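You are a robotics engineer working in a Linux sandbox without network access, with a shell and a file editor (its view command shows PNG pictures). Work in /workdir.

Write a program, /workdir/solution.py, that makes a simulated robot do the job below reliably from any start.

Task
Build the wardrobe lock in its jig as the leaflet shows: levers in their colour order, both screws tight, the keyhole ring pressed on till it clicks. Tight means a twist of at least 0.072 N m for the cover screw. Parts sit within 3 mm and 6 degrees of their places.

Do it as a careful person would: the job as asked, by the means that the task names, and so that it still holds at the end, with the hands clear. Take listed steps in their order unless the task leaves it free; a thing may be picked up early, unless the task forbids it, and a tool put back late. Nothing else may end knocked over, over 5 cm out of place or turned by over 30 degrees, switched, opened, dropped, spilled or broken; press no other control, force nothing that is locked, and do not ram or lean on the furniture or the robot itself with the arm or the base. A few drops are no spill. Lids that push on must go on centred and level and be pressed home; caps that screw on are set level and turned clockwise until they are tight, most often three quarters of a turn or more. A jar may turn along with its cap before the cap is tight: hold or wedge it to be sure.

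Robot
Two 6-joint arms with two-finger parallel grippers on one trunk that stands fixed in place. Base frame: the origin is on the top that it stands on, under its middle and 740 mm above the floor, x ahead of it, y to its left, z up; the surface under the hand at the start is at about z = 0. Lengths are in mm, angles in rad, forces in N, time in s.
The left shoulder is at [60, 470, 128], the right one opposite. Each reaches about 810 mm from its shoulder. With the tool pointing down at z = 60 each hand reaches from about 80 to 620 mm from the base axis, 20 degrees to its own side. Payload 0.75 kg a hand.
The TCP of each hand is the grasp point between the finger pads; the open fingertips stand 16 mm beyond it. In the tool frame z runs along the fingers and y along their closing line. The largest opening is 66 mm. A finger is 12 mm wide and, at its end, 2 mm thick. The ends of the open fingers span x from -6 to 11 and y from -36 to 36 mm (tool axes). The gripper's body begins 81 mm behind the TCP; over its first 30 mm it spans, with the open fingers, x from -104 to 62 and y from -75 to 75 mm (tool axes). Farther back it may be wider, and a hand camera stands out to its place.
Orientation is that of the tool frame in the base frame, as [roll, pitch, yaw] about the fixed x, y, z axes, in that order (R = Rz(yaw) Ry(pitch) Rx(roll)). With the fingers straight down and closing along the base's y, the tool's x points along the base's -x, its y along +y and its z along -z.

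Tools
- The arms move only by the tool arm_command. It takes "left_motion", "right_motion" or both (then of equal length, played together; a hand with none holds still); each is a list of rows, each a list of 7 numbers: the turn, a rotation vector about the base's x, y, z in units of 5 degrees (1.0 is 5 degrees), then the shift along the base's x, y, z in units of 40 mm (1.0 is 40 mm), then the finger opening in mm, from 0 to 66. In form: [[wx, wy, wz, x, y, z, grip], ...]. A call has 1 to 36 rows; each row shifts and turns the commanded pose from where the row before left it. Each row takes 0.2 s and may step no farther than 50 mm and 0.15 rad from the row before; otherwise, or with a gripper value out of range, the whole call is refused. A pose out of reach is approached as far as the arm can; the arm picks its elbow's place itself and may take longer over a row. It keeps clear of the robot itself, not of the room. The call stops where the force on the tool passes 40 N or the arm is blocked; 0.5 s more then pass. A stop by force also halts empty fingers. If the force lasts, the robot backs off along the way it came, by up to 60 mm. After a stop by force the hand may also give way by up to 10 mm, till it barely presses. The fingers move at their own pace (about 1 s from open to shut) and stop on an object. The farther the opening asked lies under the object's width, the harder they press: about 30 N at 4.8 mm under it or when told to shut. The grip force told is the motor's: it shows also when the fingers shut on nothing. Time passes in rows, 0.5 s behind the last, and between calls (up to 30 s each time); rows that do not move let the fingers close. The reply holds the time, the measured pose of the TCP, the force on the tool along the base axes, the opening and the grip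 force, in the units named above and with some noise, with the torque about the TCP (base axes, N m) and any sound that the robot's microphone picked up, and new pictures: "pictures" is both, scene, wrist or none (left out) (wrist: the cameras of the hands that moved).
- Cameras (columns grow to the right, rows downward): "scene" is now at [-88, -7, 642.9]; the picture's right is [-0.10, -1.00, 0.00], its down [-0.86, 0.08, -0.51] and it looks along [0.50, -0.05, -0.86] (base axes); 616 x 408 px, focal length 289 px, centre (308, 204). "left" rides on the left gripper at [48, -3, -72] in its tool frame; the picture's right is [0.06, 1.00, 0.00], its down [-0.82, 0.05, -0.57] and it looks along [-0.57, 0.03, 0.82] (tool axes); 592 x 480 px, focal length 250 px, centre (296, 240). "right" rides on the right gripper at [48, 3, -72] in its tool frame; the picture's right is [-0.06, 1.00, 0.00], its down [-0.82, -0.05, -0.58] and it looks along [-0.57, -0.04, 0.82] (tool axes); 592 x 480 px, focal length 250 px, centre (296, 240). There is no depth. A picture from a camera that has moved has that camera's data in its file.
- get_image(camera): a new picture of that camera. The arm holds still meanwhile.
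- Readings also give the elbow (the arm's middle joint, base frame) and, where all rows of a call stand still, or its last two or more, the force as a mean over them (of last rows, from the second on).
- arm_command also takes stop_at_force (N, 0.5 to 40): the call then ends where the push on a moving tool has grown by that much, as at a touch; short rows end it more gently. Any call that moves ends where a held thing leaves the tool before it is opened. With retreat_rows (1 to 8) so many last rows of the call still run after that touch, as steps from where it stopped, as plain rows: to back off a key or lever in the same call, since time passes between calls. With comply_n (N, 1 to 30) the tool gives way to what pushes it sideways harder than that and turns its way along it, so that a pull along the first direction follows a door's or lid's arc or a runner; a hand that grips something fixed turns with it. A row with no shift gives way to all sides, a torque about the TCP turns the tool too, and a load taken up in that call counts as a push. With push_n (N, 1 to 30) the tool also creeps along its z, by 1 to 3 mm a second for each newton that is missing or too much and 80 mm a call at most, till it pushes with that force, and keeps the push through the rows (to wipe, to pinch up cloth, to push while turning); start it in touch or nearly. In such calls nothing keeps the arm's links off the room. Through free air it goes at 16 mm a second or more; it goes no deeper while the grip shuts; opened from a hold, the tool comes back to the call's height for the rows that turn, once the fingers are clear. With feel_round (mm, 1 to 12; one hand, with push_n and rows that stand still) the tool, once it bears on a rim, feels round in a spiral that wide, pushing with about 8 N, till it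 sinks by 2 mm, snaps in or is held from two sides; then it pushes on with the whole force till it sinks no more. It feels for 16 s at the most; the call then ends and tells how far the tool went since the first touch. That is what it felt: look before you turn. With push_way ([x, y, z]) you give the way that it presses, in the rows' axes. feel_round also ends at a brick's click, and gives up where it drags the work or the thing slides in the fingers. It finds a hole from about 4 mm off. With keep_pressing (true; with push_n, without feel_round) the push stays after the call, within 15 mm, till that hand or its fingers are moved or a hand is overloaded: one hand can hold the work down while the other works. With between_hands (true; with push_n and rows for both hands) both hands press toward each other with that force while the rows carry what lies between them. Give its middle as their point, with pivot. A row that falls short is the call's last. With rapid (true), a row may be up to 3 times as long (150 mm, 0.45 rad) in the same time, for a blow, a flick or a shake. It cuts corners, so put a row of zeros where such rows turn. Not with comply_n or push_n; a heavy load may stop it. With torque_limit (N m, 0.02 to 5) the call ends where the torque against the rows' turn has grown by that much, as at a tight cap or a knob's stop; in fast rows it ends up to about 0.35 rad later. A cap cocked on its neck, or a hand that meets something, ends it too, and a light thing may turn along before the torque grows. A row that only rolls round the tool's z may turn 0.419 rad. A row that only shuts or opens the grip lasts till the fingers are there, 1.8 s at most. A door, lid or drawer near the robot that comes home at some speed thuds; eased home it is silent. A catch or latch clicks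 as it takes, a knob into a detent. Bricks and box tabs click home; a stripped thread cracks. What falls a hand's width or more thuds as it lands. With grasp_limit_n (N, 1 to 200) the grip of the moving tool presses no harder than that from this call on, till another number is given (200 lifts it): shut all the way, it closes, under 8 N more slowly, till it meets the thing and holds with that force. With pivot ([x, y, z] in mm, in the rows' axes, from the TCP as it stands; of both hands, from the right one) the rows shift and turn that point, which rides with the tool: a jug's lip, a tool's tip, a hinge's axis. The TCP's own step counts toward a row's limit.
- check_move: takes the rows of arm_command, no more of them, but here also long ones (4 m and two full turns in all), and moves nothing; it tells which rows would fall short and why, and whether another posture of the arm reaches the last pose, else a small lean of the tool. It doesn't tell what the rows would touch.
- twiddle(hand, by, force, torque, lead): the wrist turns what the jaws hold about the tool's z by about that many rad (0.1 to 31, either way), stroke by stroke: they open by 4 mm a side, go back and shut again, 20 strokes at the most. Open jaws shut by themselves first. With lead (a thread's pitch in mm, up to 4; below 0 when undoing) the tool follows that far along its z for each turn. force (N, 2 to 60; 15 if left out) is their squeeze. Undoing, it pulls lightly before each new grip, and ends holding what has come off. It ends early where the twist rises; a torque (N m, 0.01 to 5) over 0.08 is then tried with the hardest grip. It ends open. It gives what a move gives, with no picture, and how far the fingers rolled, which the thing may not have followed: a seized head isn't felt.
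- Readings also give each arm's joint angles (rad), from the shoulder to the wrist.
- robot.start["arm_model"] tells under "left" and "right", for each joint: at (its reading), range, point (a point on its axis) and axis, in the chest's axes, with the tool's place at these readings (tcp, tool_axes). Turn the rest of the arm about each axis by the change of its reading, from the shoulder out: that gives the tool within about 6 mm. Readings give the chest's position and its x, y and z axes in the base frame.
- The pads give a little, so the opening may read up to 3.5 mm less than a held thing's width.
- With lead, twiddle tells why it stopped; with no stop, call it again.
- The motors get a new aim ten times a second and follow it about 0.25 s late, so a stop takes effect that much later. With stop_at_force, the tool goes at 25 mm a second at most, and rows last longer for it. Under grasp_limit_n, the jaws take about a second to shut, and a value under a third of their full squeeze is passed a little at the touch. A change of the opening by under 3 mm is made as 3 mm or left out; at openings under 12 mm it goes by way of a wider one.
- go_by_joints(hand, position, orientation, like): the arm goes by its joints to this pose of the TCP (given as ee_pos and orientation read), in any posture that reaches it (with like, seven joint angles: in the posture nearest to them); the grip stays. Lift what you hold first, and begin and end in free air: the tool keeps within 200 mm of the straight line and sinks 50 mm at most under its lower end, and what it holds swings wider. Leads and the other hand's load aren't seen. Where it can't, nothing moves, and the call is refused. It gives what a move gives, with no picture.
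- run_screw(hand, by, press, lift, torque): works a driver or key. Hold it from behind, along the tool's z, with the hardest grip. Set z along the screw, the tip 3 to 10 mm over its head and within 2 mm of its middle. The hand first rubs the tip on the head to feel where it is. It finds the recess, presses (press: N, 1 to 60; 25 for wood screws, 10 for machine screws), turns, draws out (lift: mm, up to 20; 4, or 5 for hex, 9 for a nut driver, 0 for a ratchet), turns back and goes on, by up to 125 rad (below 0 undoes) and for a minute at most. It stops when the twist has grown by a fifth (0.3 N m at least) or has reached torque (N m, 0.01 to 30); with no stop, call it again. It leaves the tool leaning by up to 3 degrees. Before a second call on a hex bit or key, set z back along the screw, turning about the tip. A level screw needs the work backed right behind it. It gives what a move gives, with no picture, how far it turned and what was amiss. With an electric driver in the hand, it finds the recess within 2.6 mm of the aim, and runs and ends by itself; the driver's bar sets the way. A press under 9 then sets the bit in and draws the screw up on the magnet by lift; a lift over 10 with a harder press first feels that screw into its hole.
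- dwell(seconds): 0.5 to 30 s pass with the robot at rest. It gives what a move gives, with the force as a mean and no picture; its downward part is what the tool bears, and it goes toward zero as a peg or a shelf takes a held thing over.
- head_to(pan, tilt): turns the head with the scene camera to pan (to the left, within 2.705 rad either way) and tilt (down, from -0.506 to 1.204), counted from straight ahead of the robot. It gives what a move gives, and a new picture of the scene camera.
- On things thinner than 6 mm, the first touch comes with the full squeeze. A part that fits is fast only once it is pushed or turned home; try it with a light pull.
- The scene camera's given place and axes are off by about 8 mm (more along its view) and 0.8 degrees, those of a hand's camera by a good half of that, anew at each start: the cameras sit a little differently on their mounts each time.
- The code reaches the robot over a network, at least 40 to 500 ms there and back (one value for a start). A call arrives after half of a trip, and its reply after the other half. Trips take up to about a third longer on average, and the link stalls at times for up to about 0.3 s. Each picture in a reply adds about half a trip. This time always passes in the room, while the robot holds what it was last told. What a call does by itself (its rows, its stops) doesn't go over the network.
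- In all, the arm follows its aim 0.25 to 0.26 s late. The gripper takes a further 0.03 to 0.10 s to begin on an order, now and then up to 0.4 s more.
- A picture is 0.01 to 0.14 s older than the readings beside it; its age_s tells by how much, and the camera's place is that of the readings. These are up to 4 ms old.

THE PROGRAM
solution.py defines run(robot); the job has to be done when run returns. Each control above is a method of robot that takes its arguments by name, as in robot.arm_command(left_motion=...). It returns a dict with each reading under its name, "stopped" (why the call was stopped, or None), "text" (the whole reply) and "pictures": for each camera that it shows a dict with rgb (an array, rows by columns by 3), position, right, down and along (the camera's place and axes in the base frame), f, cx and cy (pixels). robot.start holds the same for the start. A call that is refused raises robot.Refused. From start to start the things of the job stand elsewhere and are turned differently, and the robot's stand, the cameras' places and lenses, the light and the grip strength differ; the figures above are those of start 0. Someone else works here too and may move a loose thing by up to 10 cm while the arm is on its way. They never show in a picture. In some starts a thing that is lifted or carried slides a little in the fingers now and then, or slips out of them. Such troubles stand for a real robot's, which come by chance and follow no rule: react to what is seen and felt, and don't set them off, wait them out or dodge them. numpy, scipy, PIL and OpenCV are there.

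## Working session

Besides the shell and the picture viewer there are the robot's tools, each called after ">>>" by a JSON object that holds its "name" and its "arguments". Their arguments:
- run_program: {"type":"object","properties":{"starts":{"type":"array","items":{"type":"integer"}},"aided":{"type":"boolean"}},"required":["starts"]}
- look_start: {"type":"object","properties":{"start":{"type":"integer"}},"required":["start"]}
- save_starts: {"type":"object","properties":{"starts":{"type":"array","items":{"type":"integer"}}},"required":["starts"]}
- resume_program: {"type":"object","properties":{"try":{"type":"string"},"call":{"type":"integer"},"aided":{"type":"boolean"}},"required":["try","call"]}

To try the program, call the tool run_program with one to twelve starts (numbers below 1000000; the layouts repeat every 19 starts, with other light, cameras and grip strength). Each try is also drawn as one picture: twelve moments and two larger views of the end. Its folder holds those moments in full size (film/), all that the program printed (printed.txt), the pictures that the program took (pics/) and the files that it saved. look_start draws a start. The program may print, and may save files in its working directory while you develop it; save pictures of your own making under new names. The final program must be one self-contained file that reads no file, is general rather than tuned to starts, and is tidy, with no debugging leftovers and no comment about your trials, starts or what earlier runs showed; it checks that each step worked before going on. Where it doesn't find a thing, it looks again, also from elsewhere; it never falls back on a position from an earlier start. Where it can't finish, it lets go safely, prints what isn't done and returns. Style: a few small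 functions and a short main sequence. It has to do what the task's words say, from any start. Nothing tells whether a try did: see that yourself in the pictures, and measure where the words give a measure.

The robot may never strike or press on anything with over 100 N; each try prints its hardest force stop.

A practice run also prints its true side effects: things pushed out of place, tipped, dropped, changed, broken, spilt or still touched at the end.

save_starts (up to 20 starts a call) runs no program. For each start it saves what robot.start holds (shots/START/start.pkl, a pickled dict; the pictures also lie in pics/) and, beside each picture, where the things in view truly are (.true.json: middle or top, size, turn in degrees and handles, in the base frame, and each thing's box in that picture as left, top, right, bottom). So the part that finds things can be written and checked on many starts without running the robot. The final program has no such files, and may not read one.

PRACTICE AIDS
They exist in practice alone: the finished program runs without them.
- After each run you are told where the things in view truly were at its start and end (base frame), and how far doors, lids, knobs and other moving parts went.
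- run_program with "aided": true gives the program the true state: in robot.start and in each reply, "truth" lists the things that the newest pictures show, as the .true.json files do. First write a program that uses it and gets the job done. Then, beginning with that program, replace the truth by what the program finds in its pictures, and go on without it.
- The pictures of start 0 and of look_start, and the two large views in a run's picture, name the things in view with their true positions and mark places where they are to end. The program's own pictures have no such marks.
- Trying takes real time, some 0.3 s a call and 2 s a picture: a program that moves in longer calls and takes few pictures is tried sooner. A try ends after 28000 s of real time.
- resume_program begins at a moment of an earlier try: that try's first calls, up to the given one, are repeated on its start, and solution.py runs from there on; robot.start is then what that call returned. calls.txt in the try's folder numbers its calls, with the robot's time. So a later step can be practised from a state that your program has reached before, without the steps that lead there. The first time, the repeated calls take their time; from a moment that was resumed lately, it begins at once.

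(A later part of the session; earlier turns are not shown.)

```bash
cd /workdir && ls && wc -l src/*.py && python odd.py 078 2>&1 | head -120
```

```text
arm0.py
arm1.py
base0.py
build.sh
cases.py
clean.sh
dev.py
drops.py
ds.py
dump.py
exp.py
exp0.py
exp_full_tail.py
exp_reduced.py
fit_bolt.py
fit_case.py
fit_driver.py
fit_finger.py
fit_lever.py
fit_screw.py
gt.pkl
gt.py
hooks.py
jq.py
kin0.py
last.sh
lim.py
lint.py
mont.py
mv.py
n.sh
names.py
odd.py
pics
plot.py
res.py
runs
s.sh
sf.pkl
sf2.pkl
shots
solution.py
spots.pkl
src
src_ctx10
src_ctx11
src_ctx12
src_ctx13
src_ctx14
src_ctx15
src_ctx5
src_ctx6
src_ctx7
src_ctx8
src_ctx9
start0
sub.py
t.py
t2.py
tacc.py
tbr.py
tdriver.py
tdrv.py
tfr.py
tins.py
tints.pkl
tipxy.py
tlow.py
tp.py
tplan.py
tr.py
trank.py
trec.py
tsc.py
tscr.py
tscr2.py
tscrew.py
tscrew2.py
tseat.py
tsf.py
tsf2.py
tsf3.py
tsmoke.py
tspot.py
up.py
v
wrap.py
    23 src/00_head.py
    47 src/10_geometry.py
   111 src/20_shape.py
    30 src/22_loft.py
    73 src/25_parts.py
   119 src/27_catalog.py
   180 src/30_view.py
    49 src/32_search.py
    58 src/35_fingers.py
    59 src/40_kin.py
   257 src/45_arm.py
   133 src/50_bench.py
   113 src/55_calibrate.py
   213 src/60_find.py
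    90 src/65_plan.py
   337 src/70_handle.py
    68 src/80_driver.py
   169 src/85_fasten.py
    51 src/90_main.py
  2180 total
## 078_start43
  87/27 bolt 58s seat(0.78 1.35 1.99)
  312/69 green lever 136s refit×1 plan×2 relay×1
  413/87 cover 159s inspect×5 refit×1 plan×2 again×2 424:SLIP
  520/116 first screw 97s touch×1
  582/125 second screw 135s inspect×2 touch×1 seated×3
  753/138 cover secured 200s inspect×2 refit×2 plan×2 relay×1 stroke×2 0.17/0.25 0.16/0.23
Traceback (most recent call last):
  File "/workdir/odd.py", line 4, in <module>
    N=[re.sub(r' +',' ',l).replace('[ ','[').replace(' ]',']') for l in open(run+'/notes.txt').read().split('\n') if l]
                                                                        ~~~~^^^^^^^^^^^^^^^^^^
FileNotFoundError: [Errno 2] No such file or directory: 'runs/078_start45/notes.txt'
```

```bash
cd /workdir && cat src/30_view.py src/50_bench.py
```

```text
# ---------------------------------------------------------------- pictures and edge fits

class View:
    """A picture with the pose of its camera, and masks of what the fingers leave free and of what is new in it."""

    def __init__(self, picture, camera=None):
        self.rgb, self.f = picture["rgb"], picture["f"]
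        self.centre = np.array([picture["cx"], picture["cy"]]) - 0.5
        axes = np.array([picture["right"], picture["down"], picture["along"]]).T
        self.camera = pose(picture["position"], axes) if camera is None else camera
        self.free, self.fresh = np.ones((2, *self.rgb.shape[:2]), "u1")
        self.arm = self.tool = None
        image = cv2.GaussianBlur(self.rgb.astype("f4"), (0, 0), 0.7)
        self.level = np.median(image[:200:3, ::3])
        self.log = np.log(image + 0.5 * self.level + 2)
        grain = norm(np.diff(self.log[:200:2], axis=1), axis=2)
        self.faint = max(0.03, 3.5 * np.median(grain))
        self.fields = {}

    @property
    def eye(self):
        return self.camera[:3, 3]

    @cached_property
    def tint(self):
        """Each pixel's warmth (red over blue), greenness and brightness, as logarithms."""
        image = cv2.GaussianBlur(self.rgb.astype("f4"), (0, 0), 0.8)
        r, g, b = np.moveaxis(np.log(image + 0.06 * self.level + 1), 2, 0)
        return np.dstack([r - b, 2 * g - r - b, (r + g + b) / 3]).astype("f4")

    @cached_property
    def contrast(self):
        """The tint less that of the bare wood nearby."""
        warmth, green, _ = np.moveaxis(self.tint, 2, 0)
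        wood = ((warmth - 0.12) / 0.2).clip(0, 1) ** 2 * (np.abs(green - 0.08) < 0.11) * self.free
        sums = np.dstack([self.tint * wood[..., None], wood]).astype("f4")
        sums = cv2.blur(sums, (51, 51)) + 0.15 * sums.mean((0, 1)) + 1e-6
        return self.tint - sums[..., :3] / sums[..., 3:]

    @cached_property
    def specks(self):
        """How much each pixel looks like a small grey thing: colder than wood, with edges that run every way."""
        def blur(image, by):
            return cv2.GaussianBlur(image.astype("f4"), (0, 0), by)
        slope = np.dstack(np.gradient(self.tint[..., 2]))
        dx, dy = np.moveaxis(slope / (norm(slope, axis=2, keepdims=True) + 0.06), 2, 0)
        xx, yy, xy = blur(dx * dx, 3.5), blur(dy * dy, 3.5), blur(dx * dy, 3.5)
        grey = (blur(self.contrast[..., 0], 1.5) / -0.2).clip(0, 1)
        return blur(grey, 2) * (xx + yy - np.hypot(xx - yy, 2 * xy)) * cv2.erode(self.free, np.ones((9, 9)))

    def compare(self, before):
        """Count as new only what differs from an earlier view from about the same place."""
        ground = np.array([self.on_plane(self.centre + (u, v), 15) for u in (-150, 150) for v in (-150, 0)])
        warp = cv2.getPerspectiveTransform(*(view.project(ground).astype("f4") for view in (before, self)))
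        old = cv2.warpPerspective(before.log, warp, self.free.shape[::-1], borderMode=cv2.BORDER_REPLICATE)
        new = self.log - np.median((self.log - old)[self.free > 0], 0)
        gap = np.maximum(new - cv2.dilate(old, np.ones((3, 3))), cv2.erode(old, np.ones((3, 3))) - new).max(2)
        changed = cv2.blur((gap / self.faint).clip(0, 2), (3, 3)) > 0.9
        self.fresh = cv2.dilate(changed * self.free, np.ones((5, 5)))

    def likeness(self, paint, points):
        """How well the picture has the paint's contrast at the points, from 0 to 1."""
        pixels, hue = self.project(points), np.array(paint[:2])
        contrast = self.sample(self.contrast, pixels)
        if norm(hue) > 0.45:  # a strong colour may be stronger still
            contrast[..., :2] /= np.maximum(1, contrast[..., :2] @ hue / (hue @ hue))[..., None]
        off = (contrast - paint) / np.r_[0.06 + 0.33 * np.abs(hue), 0.38]
        return np.exp(-0.5 * (off ** 2).sum(-1)) * self.sample(self.free, pixels, cv2.INTER_NEAREST)

    def paint_at(self, points):
        return np.median(self.sample(self.contrast, self.project([points]))[0], 0)

    def project(self, points):
        p = apply(inv(self.camera), points)
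        return self.f * p[..., :2] / np.maximum(p[..., 2:], 1) + self.centre

    def on_plane(self, pixel, z):
        ray = self.camera[:3, :3] @ np.r_[(pixel - self.centre) / self.f, 1]
        return self.eye + ray * (z - self.eye[2]) / min(ray[2], -0.05)

    def sample(self, image, pixels, how=cv2.INTER_LINEAR):
        return cv2.remap(image, pixels.astype("f4"), None, how)

    def sees(self, points):
        pixels = self.project(points).reshape(1, -1, 2)
        inside = ((pixels > 3) & (pixels < np.array(self.free.shape[::-1]) - 4)).all(2)
        return (inside & (self.sample(self.free, pixels, cv2.INTER_NEAREST) > 0))[0]

    def edge_field(self, slack):
        """For eight directions: how sure it is that such an edge passes near each pixel."""
        if slack not in self.fields:
            dx, dy = (cv2.Sobel(self.log, cv2.CV_32F, 1 - k, k) / 8 for k in (0, 1))
            xx, yy, xy = (dx * dx).sum(2), (dy * dy).sum(2), (dx * dy).sum(2)
            power, way = xx + yy, 0.5 * np.arctan2(2 * xy, xx - yy)
            ridge = power > 0.4 * cv2.dilate(power, np.ones((3, 3)))
            strength = self.fresh * ridge * power / (power + (1.5 * self.faint) ** 2)
            near = cv2.getStructuringElement(cv2.MORPH_ELLIPSE, (2 * int(slack) + 1,) * 2)
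            layers = []
            for k in range(8):
                layer = cv2.dilate(strength * np.cos(way - k * np.pi / 8).astype("f4") ** 8, near)
                layer = cv2.GaussianBlur(layer, (0, 0), 0.5 * slack)
                layer -= 0.5 * cv2.blur(layer, (25, 25))
                layer[self.free == 0] = layer[:, [0, -1]] = layer[[0, -1]] = 0.2
                layers.append(layer)
            self.fields[slack] = np.array(layers)
        return self.fields[slack]

    def find_edges(self, pixels, normals, reach):
        """Offset of the likeliest edge along each normal, and its strength from 0 to 1."""
        s = np.arange(-np.ceil(2 * reach) - 1, np.ceil(2 * reach) + 1.1, 0.5)
        line = pixels[:, None] + normals[:, None] * s[:, None]
        across = normals[:, None, ::-1] * (1, -1)
        profile = sum(self.sample(self.log, line + k * across) for k in (-1, 0, 1)) / 3
        slope = norm(profile[:, 2:] - profile[:, :-2], axis=2)
        before, here, after = slope[:, :-2], slope[:, 1:-1], slope[:, 2:]
        strength = (here >= before) * (here > after) * here ** 2 / (here ** 2 + self.faint ** 2)
        liking = strength * here ** 0.3 * np.exp(-0.5 * (s[2:-2] / reach) ** 2)
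        best = np.arange(len(pixels)), liking.argmax(1)
        bend = np.minimum(before[best] + after[best] - 2 * here[best], -1e-6)
        offset = s[2:-2][best[1]] + np.clip(0.25 * (before[best] - after[best]) / bend, -0.3, 0.3)
        return offset, strength[best] * self.sample(self.fresh, pixels[None], cv2.INTER_NEAREST)[0]


def visible_edges(view, shape, T, others=(), cropped=True):
    """The shape's edge points and tangents that the view shows, in the shape's frame."""
    eye = apply(inv(T), view.eye)
    points, tangents = shape.edges(eye)
    keep = norm(np.cross(tangents, unit(points - eye)), axis=1) > 0.25
    if cropped:
        keep &= view.sees(apply(T, points))
    for other, place in [(shape, T), *others]:
        if keep.any():
            keep[keep] = ~other.hides(apply(inv(place) @ T, points[keep]), apply(inv(place), view.eye))
    return points[keep], tangents[keep]


def edge_terms(view, points, tangents, T, reach):
    """Pixel offsets to the edges found, their strengths, and their slopes to a twist of T."""
    seen = inv(view.camera) @ T
    p = apply(seen, points)
    pixels = view.f * p[:, :2] / p[:, 2:] + view.centre
    t = tangents @ seen[:3, :3].T
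    normals = unit(t[:, :2] - p[:, :2] / p[:, 2:] * t[:, 2:])[:, ::-1] * (1, -1)
    offset, strength = view.find_edges(pixels, normals, reach)
    slope = np.c_[normals, -(normals * p[:, :2]).sum(1) / p[:, 2]] * view.f / p[:, 2:] @ seen[:3, :3]
    return offset, strength, np.c_[slope, np.cross(points, slope)]


class Fit:
    """A fitted pose T, with the share of its edges that were found (score), their number and
    the information matrix about a twist of T."""

    def __init__(self, T, score=0.0, count=0, information=np.zeros((6, 6))):
        self.T, self.score, self.count, self.information = T, score, count, information
        self.merit = score * count / (count + 10)


def fit_edges(views, shape, T, sigma, others=(), reaches=(4, 3, 2, 1.5, 1, 1, 0.7, 0.7), about=None):
    """Fit the shape's pose from the guess T, which is good to sigma in the frame about."""
    frame = np.eye(4) if about is None else inv(T) @ about
    R, lever = frame[:3, :3], np.cross(np.eye(3), frame[:3, 3])
    to_frame = np.block([[R.T, -R.T @ lever], [np.zeros((3, 3)), R.T]]) / np.array(sigma)[:, None]
    prior, guess = to_frame.T @ to_frame, T
    for i, reach in enumerate(reaches):
        if i % 3 == 0:
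            shown = [(view, *visible_edges(view, shape, T, others)) for view in views]
        terms = [edge_terms(*seen, T, reach) for seen in shown if len(seen[1])]
        if not terms:
            return Fit(guess)
        offset, strength, slope = (np.concatenate(part) for part in zip(*terms))
        step, away = np.zeros(6), to_twist(inv(guess) @ T)
        for _ in range(3):
            weight = strength / (1 + ((offset - slope @ step) / (0.6 * reach)) ** 2) ** 2 / max(1, reach) ** 2
            information = slope.T * weight @ slope
            step = np.linalg.solve(information + prior, slope.T @ (weight * offset) - prior @ away)
        T = T @ from_twist(step)
    score = np.mean(strength * np.exp(-0.5 * ((offset - slope @ step) / 0.7) ** 2))
    return Fit(T, score, len(offset), information)


# ---------------------------------------------------------------- the bench and the ways over it

TRAVEL_HEIGHT = 90
DRAWN_IN = (-0.22, 1.82, 0, 1.54)  # the middle joints' angles with which the hand passes the mast
JIG_TOP = 12
WALLS = (420, 585)  # the free room behind the jig's middle and to its right
APPROACH, RELEASE = 9, 4  # how much wider than a part the fingers open to take it and to let it go
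SQUEEZE = 8  # how much narrower they are told to close: the full force, but no crushing of a part that tips
RELAY = 8  # the cost of setting a part down on its way
# Balls round the hand in the tool's frame: x, y, z, radius.
BODY = np.array([(-86, 0, -99, 24), (-86, 0, -125, 24), (-50, 0, -110, 28), (46, 0, -80, 20), (0, 0, -112, 32),
                 (0, 58, -99, 22), (0, -58, -99, 22), (0, 0, -150, 40), (0, 0, -200, 45),
                 (0, 35, -50, 26), (0, -35, -50, 26), (3, 30, 5, 10), (3, -30, 5, 10)])


class Bench:
    """What is known of the workplace."""

    def __init__(self, robot):
        self.robot, self.arms = robot, [Arm(robot, hand) for hand in ("right", "left")]
        self.jig, self.dice = shift(x=250), np.random.default_rng(0)
        self.views, self.lock_views = [], []  # the latest of the table, and of the lock as it should be
        self.built = {}  # the parts in the lock, with their poses in the jig's frame
        self.driver_home = None  # where the driver lay, and how it was held, when it was first taken for use
        self.leaflets = np.array([(1e4, 0.0)])  # points along the feet of the leaflets, which lean back

    def solids(self, jig=None):
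        """The shapes and poses of the jig and of the parts in it."""
        jig = self.jig if jig is None else jig
        return [(JIG, jig)] + [(part.shape, jig @ T) for part, T in self.built.items()]

    def obstacles(self):
        return self.solids() + [(TRAYS, self.jig)]

    def before_leaflets(self, spots):
        nearest = np.abs(self.leaflets[:, 1] - spots[..., 1:2].astype("f4")).argmin(-1)
        return spots[..., 0] < self.leaflets[nearest, 0] + 5

    def room(self, arm, q):
        """How far the arm stays from the walls, the leaflets, the mast, its own stand and the things on the table."""
        places, _, tool = arm.chain.frames(q + arm.offsets)
        balls = np.vstack([apply(tool, BODY[:, :3]), np.linspace(places[3], places[2], 4)])
        (x, y, z), radius = balls.T, np.r_[BODY[:, 3], 40, 40, 45, 55]
        ahead = (self.leaflets[:, :1] + 0.35 * z - x).clip(0) * 0.94
        leaflet = np.sqrt(ahead ** 2 + (self.leaflets[:, 1:] - y) ** 2 + (z - 270).clip(0) ** 2).min(0)
        walls = np.minimum(WALLS[0] + self.jig[0, 3] - x, WALLS[1] - self.jig[1, 3] + y)
        mast = np.hypot(x, y) - np.where(z < 75, 45, 25)
        stand = np.maximum(np.hypot(x - places[0, 0], y - places[0, 1]) - 100, z - 170)
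        lock = norm((np.abs(apply(inv(self.jig), balls)) - (60, 29, 28)).clip(0), axis=1)
        trays = z - np.where(x < self.jig[0, 3] - 70, 11, 22)
        table = np.where(np.r_[BODY[:, 2] < -60, [True] * 4], np.minimum(lock, trays), 1e3)
        return (np.min([walls, leaflet, mast, stand, table], 0) - radius).min()

    def aloft(self, arm, q):
        """Joint angles over q with the fingertips at the height of travel."""
        tool = arm.tool_at(q)
        tool = raised(tool, max(0, TRAVEL_HEIGHT - apply(tool, TIP)[2]))
        inward = unit((arm.chain.shoulder - tool[:3, 3]) * (1, 1, 0))
        for step in (0, 10, -10, 20, -20, 35, -35, 50, -50):
            if within_reach(above := arm.joints(pose(step * inward) @ tool)):
                return above
        return np.clip(arm.joints(tool), LOW, HIGH)

    def way(self, arm, q):
        """Joint waypoints to q at the height of travel, round the leaflets and the mast."""
        start, end = self.aloft(arm, arm.aim), self.aloft(arm, q)
        if arm.cramped:
            return [np.r_[at[0], DRAWN_IN, at[5]] for at in (start, end)] + [end]
        inner = arm.joints(shift(270, -200 * arm.chain.sense, 170) @ DOWN)
        middle = self.aloft(arm, (start + end) / 2)
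        corners = [np.r_[inner[:5], roll] for roll in (start[5], end[5])]
        enough = min(35, self.room(arm, start) - 3, self.room(arm, end) - 3)
        for via in ([middle], corners[:1], corners[1:], corners):
            way = [start, *via, end]
            if all(self.room(arm, between) > enough for a, b in zip(way, way[1:]) for between in np.linspace(a, b, 9)):
                break
        return way

    def clear(self, but=None):
        """Send the arms home, all but one."""
        for arm in self.arms:
            if arm is not but and np.abs(arm.aim - arm.home).max() > 0.15:
                arm.send(sum((arm.rows(q) for q in self.way(arm, arm.home)), []))

    def go(self, arm, T):
        """Travel to T and come down on it. False if the move was cut short."""
        self.clear(but=arm)
        top = arm.joints(backed(T, 32))
        for again in (False, True):
            near = norm(arm.tool[:2, 3] - T[:2, 3]) < 12 + 40 * again and np.abs(top - arm.aim)[3:].max() < 0.25
            if again and (near or not arm.cramped):
                break
            rows = sum((arm.rows(q) for q in ([] if near else self.way(arm, top))), [])
            if arm.send(rows + arm.descent(T, 32) + arm.rest()):
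                arm.aim = arm.read
                return True
        return False

    def view_from(self, arm, T):
        arm.opening = OPEN
        self.go(arm, T)
        return arm.look()

    def view_again(self, before):
        """A view from where an earlier one was taken, which marks what has changed."""
        before.arm.opening = OPEN
        self.go(before.arm, before.tool)
        before.arm.settle(before.tool, tolerance=2)
        view = before.arm.look()
        view.compare(before)
        note(' again', before.index, view.fresh.sum())  #D
        return view

    def strain(self, arm, T, rise=32):
        """A cost for working at T: infinite if the arm cannot, high if it is cramped there."""
        low, high = arm.joints(T), arm.joints(backed(T, rise))
        if not (within_reach(low) and within_reach(high)):
            return np.inf
        room = self.room(arm, low)
        stretch = max(0, 0.95 - high[2]) ** 2 * 8 + max(0, -0.1 - high[1]) * 6 + 0.03 * low[5] ** 2
        return np.inf if room < 0 else stretch + 6 * np.exp(-room / 10)

    def viewpoints(self, arm, target, distance):
        """Tool poses that show the target clear of the fingers, each with a cost."""
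        ray = arm.mount[:3, :3] @ unit(np.array([0, -0.42, 1]))
        for yaw in range(-180, 180, 15):
            for pitch in (-25, -11, 5, 20, 35):
                T = turn("z", yaw) @ turn("y", -pitch) @ DOWN
                T[:3, 3] = target - T[:3, :3] @ (arm.mount[:3, 3] + ray * distance)
                if T[0, 3] > 0 and apply(T, TIP)[2] > 54 and np.isfinite(cost := self.strain(arm, T)):
                    yield cost + 4 * (1 + T[2, :3] @ ray), T
```

```bash
cd /workdir && cp -r src src_ctx16 && cat src/60_find.py src/65_plan.py
```

```text
# ---------------------------------------------------------------- finding the parts

TABLE = np.stack(np.meshgrid(np.arange(-100, 620, 2), np.arange(-600, 420, 2), [0]), -1)[:, :, 0]


def painted_spots(view, part, allowed):
    """Allowed places that show a patch of the part's paint and size, the best first: score, place and yaw.

    The patch has to lie amid bare wood or, if the part has fallen, to be new.
    """
    spots = TABLE + (0, 0, np.mean(part.levels) + apply(part.rests[0], part.middle)[2])
    pixels = view.project(spots)
    like = view.likeness(part.paint, spots).astype("f4")
    known = view.sample(view.free, pixels, cv2.INTER_NEAREST) * allowed
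    other = np.where(known, (norm(view.sample(view.contrast, pixels)[..., :2], axis=2) / 0.25).clip(0, 1), 0.3)
    if part.fallen:
        like, other = (like + 0.1) * view.sample(cv2.erode(view.fresh, np.ones((3, 3))), pixels), 0 * other
    line = np.arange(-(part.size[0] // 4) - 7, part.size[0] // 4 + 8) * 2
    cells, scores = np.stack(np.meshgrid(line, line, [0]), -1)[:, :, 0], []
    for yaw in range(0, 180, 10 if part.size[0] > 50 else 30):
        away = np.abs(apply(turn("z", -yaw), cells))[..., :2]
        outside = norm((away + 3 - np.array(part.size) / 2).clip(0), axis=2) - 3
        patch, band = outside < 0, (outside > 4) & (outside < 10)
        bare = 1 - 0.8 * cv2.filter2D(other.astype("f4"), -1, band / band.sum())
        scores.append(cv2.filter2D(like, -1, patch / patch.sum()) * bare ** 2)
    score = np.max(scores, 0)
    if part.shape is SCREW and not part.fallen:
        score = 0.4 * score + view.sample(view.specks, pixels)
    score = score * allowed * np.minimum(1, 330 / norm(spots - view.eye, axis=2)) ** 2
    peaks = (score > 0.005) & (score == cv2.dilate(score, np.ones((9, 9))))
    yaws = np.argmax(scores, 0)[peaks] * 180 / len(scores)
    return sorted(zip(score[peaks], spots[peaks], yaws), key=lambda spot: -spot[0])


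def shows_through(view, shape, T, solids):
    """Whether the view plainly shows edges of the solids that the shape would hide at T."""
    found = [np.zeros(20)]
    for other, place in solids:
        points, tangents = visible_edges(view, other, place, solids)
        hidden = shape.hides(apply(inv(T) @ place, points), apply(inv(T), view.eye))
        if hidden.any():
            offset, strength, _ = edge_terms(view, points[hidden], tangents[hidden], place, 1)
            found.append(strength * np.exp(-0.5 * offset ** 2))
    return np.concatenate(found).mean() > 0.45


def plausibility(views, part, T, solids):
    """A factor for what tells the part at T from other things with its edges and its paint."""
    if part.shape is COVER:  # it is not the open case
        return not any(shows_through(view, COVER, T, solids) for view in views)
    if "lever" in part.name and len(views) > 1:  # its other half is bare brass, though one view may glare
        return np.clip(0.75 + max(view.paint_at(apply(T, LEVER_HEEL))[:2].sum() for view in views), 0, 1)
    if part.shape is SCREW and len(views) > 1:  # it is a speck, and none of the jig's pins
        specks = sorted(view.sample(view.specks, view.project(apply(T, [part.patch]))).mean() for view in views)
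        pins = apply(solids[0][1], [(x, y, 5) for x, y, _, _ in JIG.lathes])
        off_pins = (norm((apply(T, part.middle) - pins) / (6, 6, 15), axis=1) > 1).all()
        return min(1.15, sum(specks[-2:]) / 0.48) * off_pins
    return 1


def judge(views, part, fit, solids=()):
    """Add to a fit how sure it is to be the part, from its edges and its paint."""
    patch, fit.belief = apply(fit.T, part.patch), 0.0
    for view in views:
        if (shown := view.sees(patch)).sum() > 2:
            paint = view.likeness(part.paint, patch[None])[0, shown].mean()
            nearest = min(LEVERS, key=lambda lever: norm((view.paint_at(patch[shown]) - lever[2]) * (1, 1, 0.6)))[0]
            if "lever" not in part.name or nearest in part.name:
                evidence = min(1, paint / 0.35, fit.count / 40) ** 0.5
                fit.belief = max(fit.belief, fit.score * evidence * np.mean(shown) ** 0.2)
    fit.belief *= plausibility(views, part, fit.T, solids)
    return fit


def recognise(views, part, spot, yaw, solids=()):
    """The part's best fit with its paint about the spot and its length about the yaw, either way round."""
    sigma = spread(3, 2, 1, 8) if part.round and not part.fallen else spread(4, 4, 3, 3)
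    large, fits = part.size[0] > 50, []
    vague = part.fallen or part.shape in (BARREL, SLEEVE, RING)
    span = 40 if large and part.fallen else 4 + 0.2 * part.size[0] + 8 * vague
    for rest in part.rests:
        middle = apply(rest, part.middle)
        yaws = [0] if part.round and abs(rest[2, 2]) > 0.999 else np.arange(0, 360, 15 if part.round else 5)
        yaws = [a for a in yaws if not large or abs((a - yaw + 90) % 180 - 90) < 23 + 15 * part.fallen]
        for level in part.levels:
            place = pose(views[0].on_plane(views[0].project(spot), level + middle[2]))
            guesses = [place @ turn("z", a) @ pose(-middle) @ rest for a in yaws]
            fits.append(locate(views, part.shape, guesses, span, sigma, keep=3 - part.fallen))

    def leant(fit):
        about = pose(part.middle)
        while part.leans:
            leaning = [fit.T @ about @ lean @ inv(about) for lean in part.leans]
            other = locate(views, part.shape, leaning, 5, sigma, (), (-4, 0, 4), 4)
            if other.merit < fit.merit + 0.01 or tilt_of(other.T) > 55 and not part.fallen:
                break
            fit = other
        if part.fallen:
            fit = fit_edges(views, part.shape, fit.T, sigma, solids, (1.5, 1, 0.7), fit.T @ about)
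        return judge(views, part, fit, solids)
    fits = sorted(fits, key=lambda fit: -fit.merit)[:1 + 4 * part.fallen]
    return max(map(leant, fits), key=lambda fit: fit.belief * fit.merit)


def candidates(part, views, allowed, count):
    """Fits of the part at so many of the likeliest places in the views, the most convincing first."""
    spots, doubtful = [(*spot, view) for view in views for spot in painted_spots(view, part, allowed)], []
    for score, spot, yaw, view in sorted(spots, key=lambda spot: -spot[0])[:count]:
        fit = recognise([view], part, spot, yaw)
        if fit.belief > part.plain + 0.18:
            yield fit
        else:
            doubtful.append((fit.belief ** 3 * score, fit))
    yield from (fit for _, fit in sorted(doubtful, key=lambda pair: -pair[0]))


def look_at(bench, arm, spot):
    """Two close views of the spot, from above and then from aside."""
    choices, views = list(bench.viewpoints(arm, spot, 150)), []

    def cost(choice):
        ray = unit(apply(choice[1], arm.mount[:3, 3]) - spot)
        apart = min([norm(ray - unit(view.eye - spot)) for view in views] + [0.55])
        return choice[0] - 4 * apart + 0.1 * norm(arm.joints(choice[1]) - arm.aim)
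    while choices and len(views) < 2:
        views.append(bench.view_from(arm, min(choices, key=cost)[1]))
    return views


def inspect(bench, views, part, spot, allowed):
    """The part's best fit about the spot. In doubt both views are searched, since glare may hide the paint in one."""
    best = judge([], part, Fit(pose(spot)))
    near = allowed & (norm((TABLE - spot)[..., :2], axis=2) < (25 if part.fallen else 45))
    for view, enough in zip(views, [part.plain] if part.fallen else [part.plain + 0.18, part.plain]):
        spots = painted_spots(view, part, near)[:3 - part.fallen]
        for score, place, yaw in spots:
            if score > 0.5 * spots[0][0] and best.belief < enough:
                best = max(best, recognise(views, part, place, yaw, bench.solids()), key=lambda fit: fit.belief)
    note('inspect', part.name, part.fallen, best.belief, 'tilt', tilt_of(best.T), err(part, best.T), true(part) * part.fallen)  #D
    return best


def open_table(bench, bar=(91, 53)):
    """The cells of the table where loose things may lie, bar those that are so near the jig's middle."""
    barred = (np.abs(apply(inv(bench.jig), TABLE))[..., :2] < bar).all(2)
    on_stand = norm((TABLE - bench.arms[0].chain.shoulder)[..., :2], axis=2) < 110
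    return bench.before_leaflets(TABLE) & (norm(TABLE, axis=2) > 55) & ~barred & ~on_stand


def search_after(bench, part, last):
    """Fits of a part that has left the hand: where it last was, then wherever something has changed nearby."""
    def fallen(place):
        return tumbled(part, (np.abs(apply(inv(bench.jig), place))[:2] < (105, 70)).all())
    spot = np.minimum(apply(last, part.middle), (1e4, 1e4, 25))
    views = look_at(bench, handiest(bench, part, last), spot)
    if views:
        fit = locate(views, part.shape, [last], 10, spread(4, 4, 5, 5), bench.solids(), (0, -5))
        rolled = [recognise(views, fallen(spot), spot, 0, bench.solids())] if part.shape is SCREW else []
        fit = max([judge(views, part, fit, bench.solids()), *rolled], key=lambda fit: fit.belief)
        note('refit', part.name, fit.belief, 'tilt', tilt_of(fit.T), err(part, fit.T), true(part))  #D
        yield fit
        yield inspect(bench, views, part, spot, open_table(bench))
    nearby, around = norm((TABLE - spot)[..., :2], axis=2) < 140, lattice(60, 20) + spot * (1, 1, 0)
    earlier = sorted(bench.views, key=lambda view: -view.sees(around).mean() / norm(view.eye - spot))[:3]
    for before in bench.lock_views + earlier if norm(spot - bench.jig[:3, 3]) < 110 else earlier + bench.lock_views:
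        allowed = nearby & open_table(bench, (72, 38) if bench.built and before in earlier else (0, 0))
        view = bench.view_again(before)
        for score, place, _ in painted_spots(view, fallen(spot), allowed)[:2]:
            note('  change', score, place)  #D
            if score > 0.12:
                if norm((place - spot)[:2]) > 25:
                    spot, views = place, look_at(bench, handiest(bench, part, pose(place)), place)
                nearest_first = [*views, view] if before in earlier else [view, *views]
                fit = inspect(bench, nearest_first, fallen(place), place, allowed)
                if view.sample(view.fresh, view.project(apply(fit.T, [part.patch]))).mean() > 0.3:
                    yield fit


def search(bench, part, last):
    """Fits of the part: where it last was or the survey shows it, then, ever less demanding, where new surveys do."""
    if last is not None:
        best = judge([], part, Fit(last))
        for fit in search_after(bench, part, last):
            yield fit
            best = max(best, fit, key=lambda fit: fit.belief)
        best.belief += 0.08
        yield best
    for attempt in range(last is not None, 4):
        allowed, tried = open_table(bench, (60, 38)) if attempt else open_table(bench), []
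        overview = survey(bench, 330 - 30 * attempt) if attempt else bench.views
        for guess in candidates(part, overview, allowed, 45 + 50 * attempt):
            spot = apply(guess.T, part.middle)
            if all(norm(spot - other) > 25 for other in tried):
                tried.append(spot)
                views = look_at(bench, handiest(bench, part, guess.T), spot)
                for kind in [part] + [tumbled(part, False)] * (attempt > 1):
                    fit = inspect(bench, views, kind, spot, allowed)
                    fit.belief += 0.03 * attempt * (kind is part)
                    yield fit
            if len(tried) > attempt + 1:
                break


def find(bench, part, last=None, mistaken=()):
    """The pose of a loose part, other than the mistaken ones. A round part that lies on its side has its y up."""
    ruled_out = [*mistaken, *(T for shape, T in bench.solids() if shape is part.shape)]
    for fit in search(bench, part, last):
        if fit.belief > part.plain and all(norm(apply(fit.T - T, part.middle)) > 5 for T in ruled_out):
            on_its_side = part.round and 30 < tilt_of(fit.T) < 150
            return fit.T @ turn("z", np.degrees(np.arctan2(-fit.T[2, 0], fit.T[2, 1])) * on_its_side)
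    raise Unfinished(f"the {part.name} was not found")


# ---------------------------------------------------------------- choosing a grasp

def grasp_pose(part, yaw, pitch):
    """The tool's pose in the part's frame, turned about the part's axis and pitched about the closing line."""
    at = pose(part.grip) @ turn("x", -90 * np.sign(part.grip[1]))
    return at @ turn("z", yaw) @ turn("y", pitch) @ DOWN @ pose((0, 0, part.depth) - TIP)


def grasps(part, T):
    """The ways to grip the part as it lies, each with a cost."""
    if part is DRIVER:
        return [(shift(z=z) @ grasp_pose(part, roll, best + pitch), (roll / 18) ** 2 + (pitch / 18) ** 2 + bonus)
                for z, best, bonus in ((0, 79, 0), (-30, 95, -RELAY / 2))
                for roll in (0, -12, 12, -24, 24) for pitch in (-8, 0, 8, 16)]
    if tilt_of(T) > (150 if part.round else 120) and not part.grip[1]:  # to be turned over: aslant, from beyond its end
        ways = [pose(aside) @ grasp_pose(part, yaw, pitch) for aside in [(0, 0, 0), *part.holds]
                for yaw in range(0, 360, 15 if part.round else 180) for pitch in range(132, 229, 6)]
        middle = part.shape.points.mean(0)
        return [(way, 20 * (way[2, 2] - 0.67 if part.round or way[0, 2] * (apply(way, TIP) - middle)[0] < -5 else 0.4))
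                for way in ways]
    if not part.round:
        return [(pose(aside) @ grasp_pose(part, yaw, pitch),
                 (pitch / 25) ** 2 + any(aside) + 1.5 * (yaw > 0) * ("lever" in part.name))
                for aside in [(0, 0, 0), *part.holds]
                for yaw in (0, 180) for pitch in (0, -8, 8, -16, 16, -24, 24, -32, 32)]
    if tilt_of(T) < 30:
        return [(grasp_pose(part, yaw, pitch), (pitch / 25) ** 2)
                for yaw in range(0, 360, 15) for pitch in (0, -10, 10, -20, 20, -30, 30)]
    up = np.degrees(np.arctan2(T[2, 1], T[2, 0]))
    return [(grasp_pose(part, up + roll + 180 * (side < 0), side * pitch),
             (roll / 20) ** 2 + min(4, ((pitch - 42) / 15) ** 2) + 0.8 * (side < 0))
            for roll in (0, -12, 12, -24, 24) for side in (1, -1) for pitch in range(30, 91, 5)]


def depth_in(solids, points):
    """How far the deepest of the points lies under the top of the table or of the solids."""
    return max(0, -points[:, 2].min(), *(shape.depth(apply(inv(T), points)) for shape, T in solids))


def clash(tool, part, solids, play):
    """How much higher the tool has to stay for the fingers, opened by play, to clear the solids."""
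    return depth_in(solids, apply(tool, np.vstack([finger_points(part.width + more) for more in (0.5, play)])))


def seats(bench, part):
    return [bench.jig @ part.seat @ turn("z", yaw) for yaw in (range(0, 360, 15) if part.round else [0])]


def placing(bench, arm, part, grasp):
    """The cheapest way to seat the part that is held so: cost and the tool's pose."""
    best, usual = (np.inf, None), norm(apply(grasp, TIP) - part.grip) < part.depth + 7 and not part.grip[1]
    if part is DRIVER:
        return 0 if usual and arm is bench.arms[0] else np.inf, None
    for seat in seats(bench, part) if usual else ():
        tool = seat @ grasp
        cost = bench.strain(arm, tool, 32 + part.entry)
        if cost < best[0]:
            cost += 0.3 * clash(tool, part, bench.solids(), RELEASE)
            best = min(best, (cost, tool), key=lambda pair: pair[0])
    return best


def plans(bench, part, T, failed=(), relay=RELAY):
    """The ways to take the part from T to its seat, cheapest first: cost, arm, kind of grip and grasp."""
    found, known = [], {}
    for arm, kind in product(bench.arms, kinds(part, T)):
        for grasp, cost in grasps(kind, T):
            if not np.isfinite(cost := cost + bench.strain(arm, T @ grasp, 55)):
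                continue
            key = arm, kind, round(grasp[2, 0], 2) if kind.round else grasp.tobytes()
            if key not in known:
                known[key] = min(relay, placing(bench, arm, kind, grasp)[0])
            cost += known[key] + 1.2 * arm.tried.count(part.name)
            cost += sum(2 * np.exp(-norm(to_twist(inv(other) @ T @ grasp) / spread(30, 30, 15, 15)) ** 2)
                        for other in failed)
            for aside in (0, -2.7, 2.7):  # off centre, if a finger needs the room
                moved = grasp @ shift(y=aside)
                short = np.mean([clash(T @ moved @ shift(x), kind, bench.obstacles(), APPROACH) for x in (-2, 2)])
                found.append((cost + 0.5 * abs(aside) + 0.4 * short + (short / 3.3) ** 2, arm, kind, moved))
                if short < 3:
                    break
    return sorted(found, key=lambda plan: plan[0])


def handiest(bench, part, T):
    """The arm that is best placed to take the part."""
    ways = plans(bench, part, T)
    return ways[0][1] if ways else min(bench.arms, key=lambda arm: norm(arm.chain.shoulder - T[:3, 3]))
```

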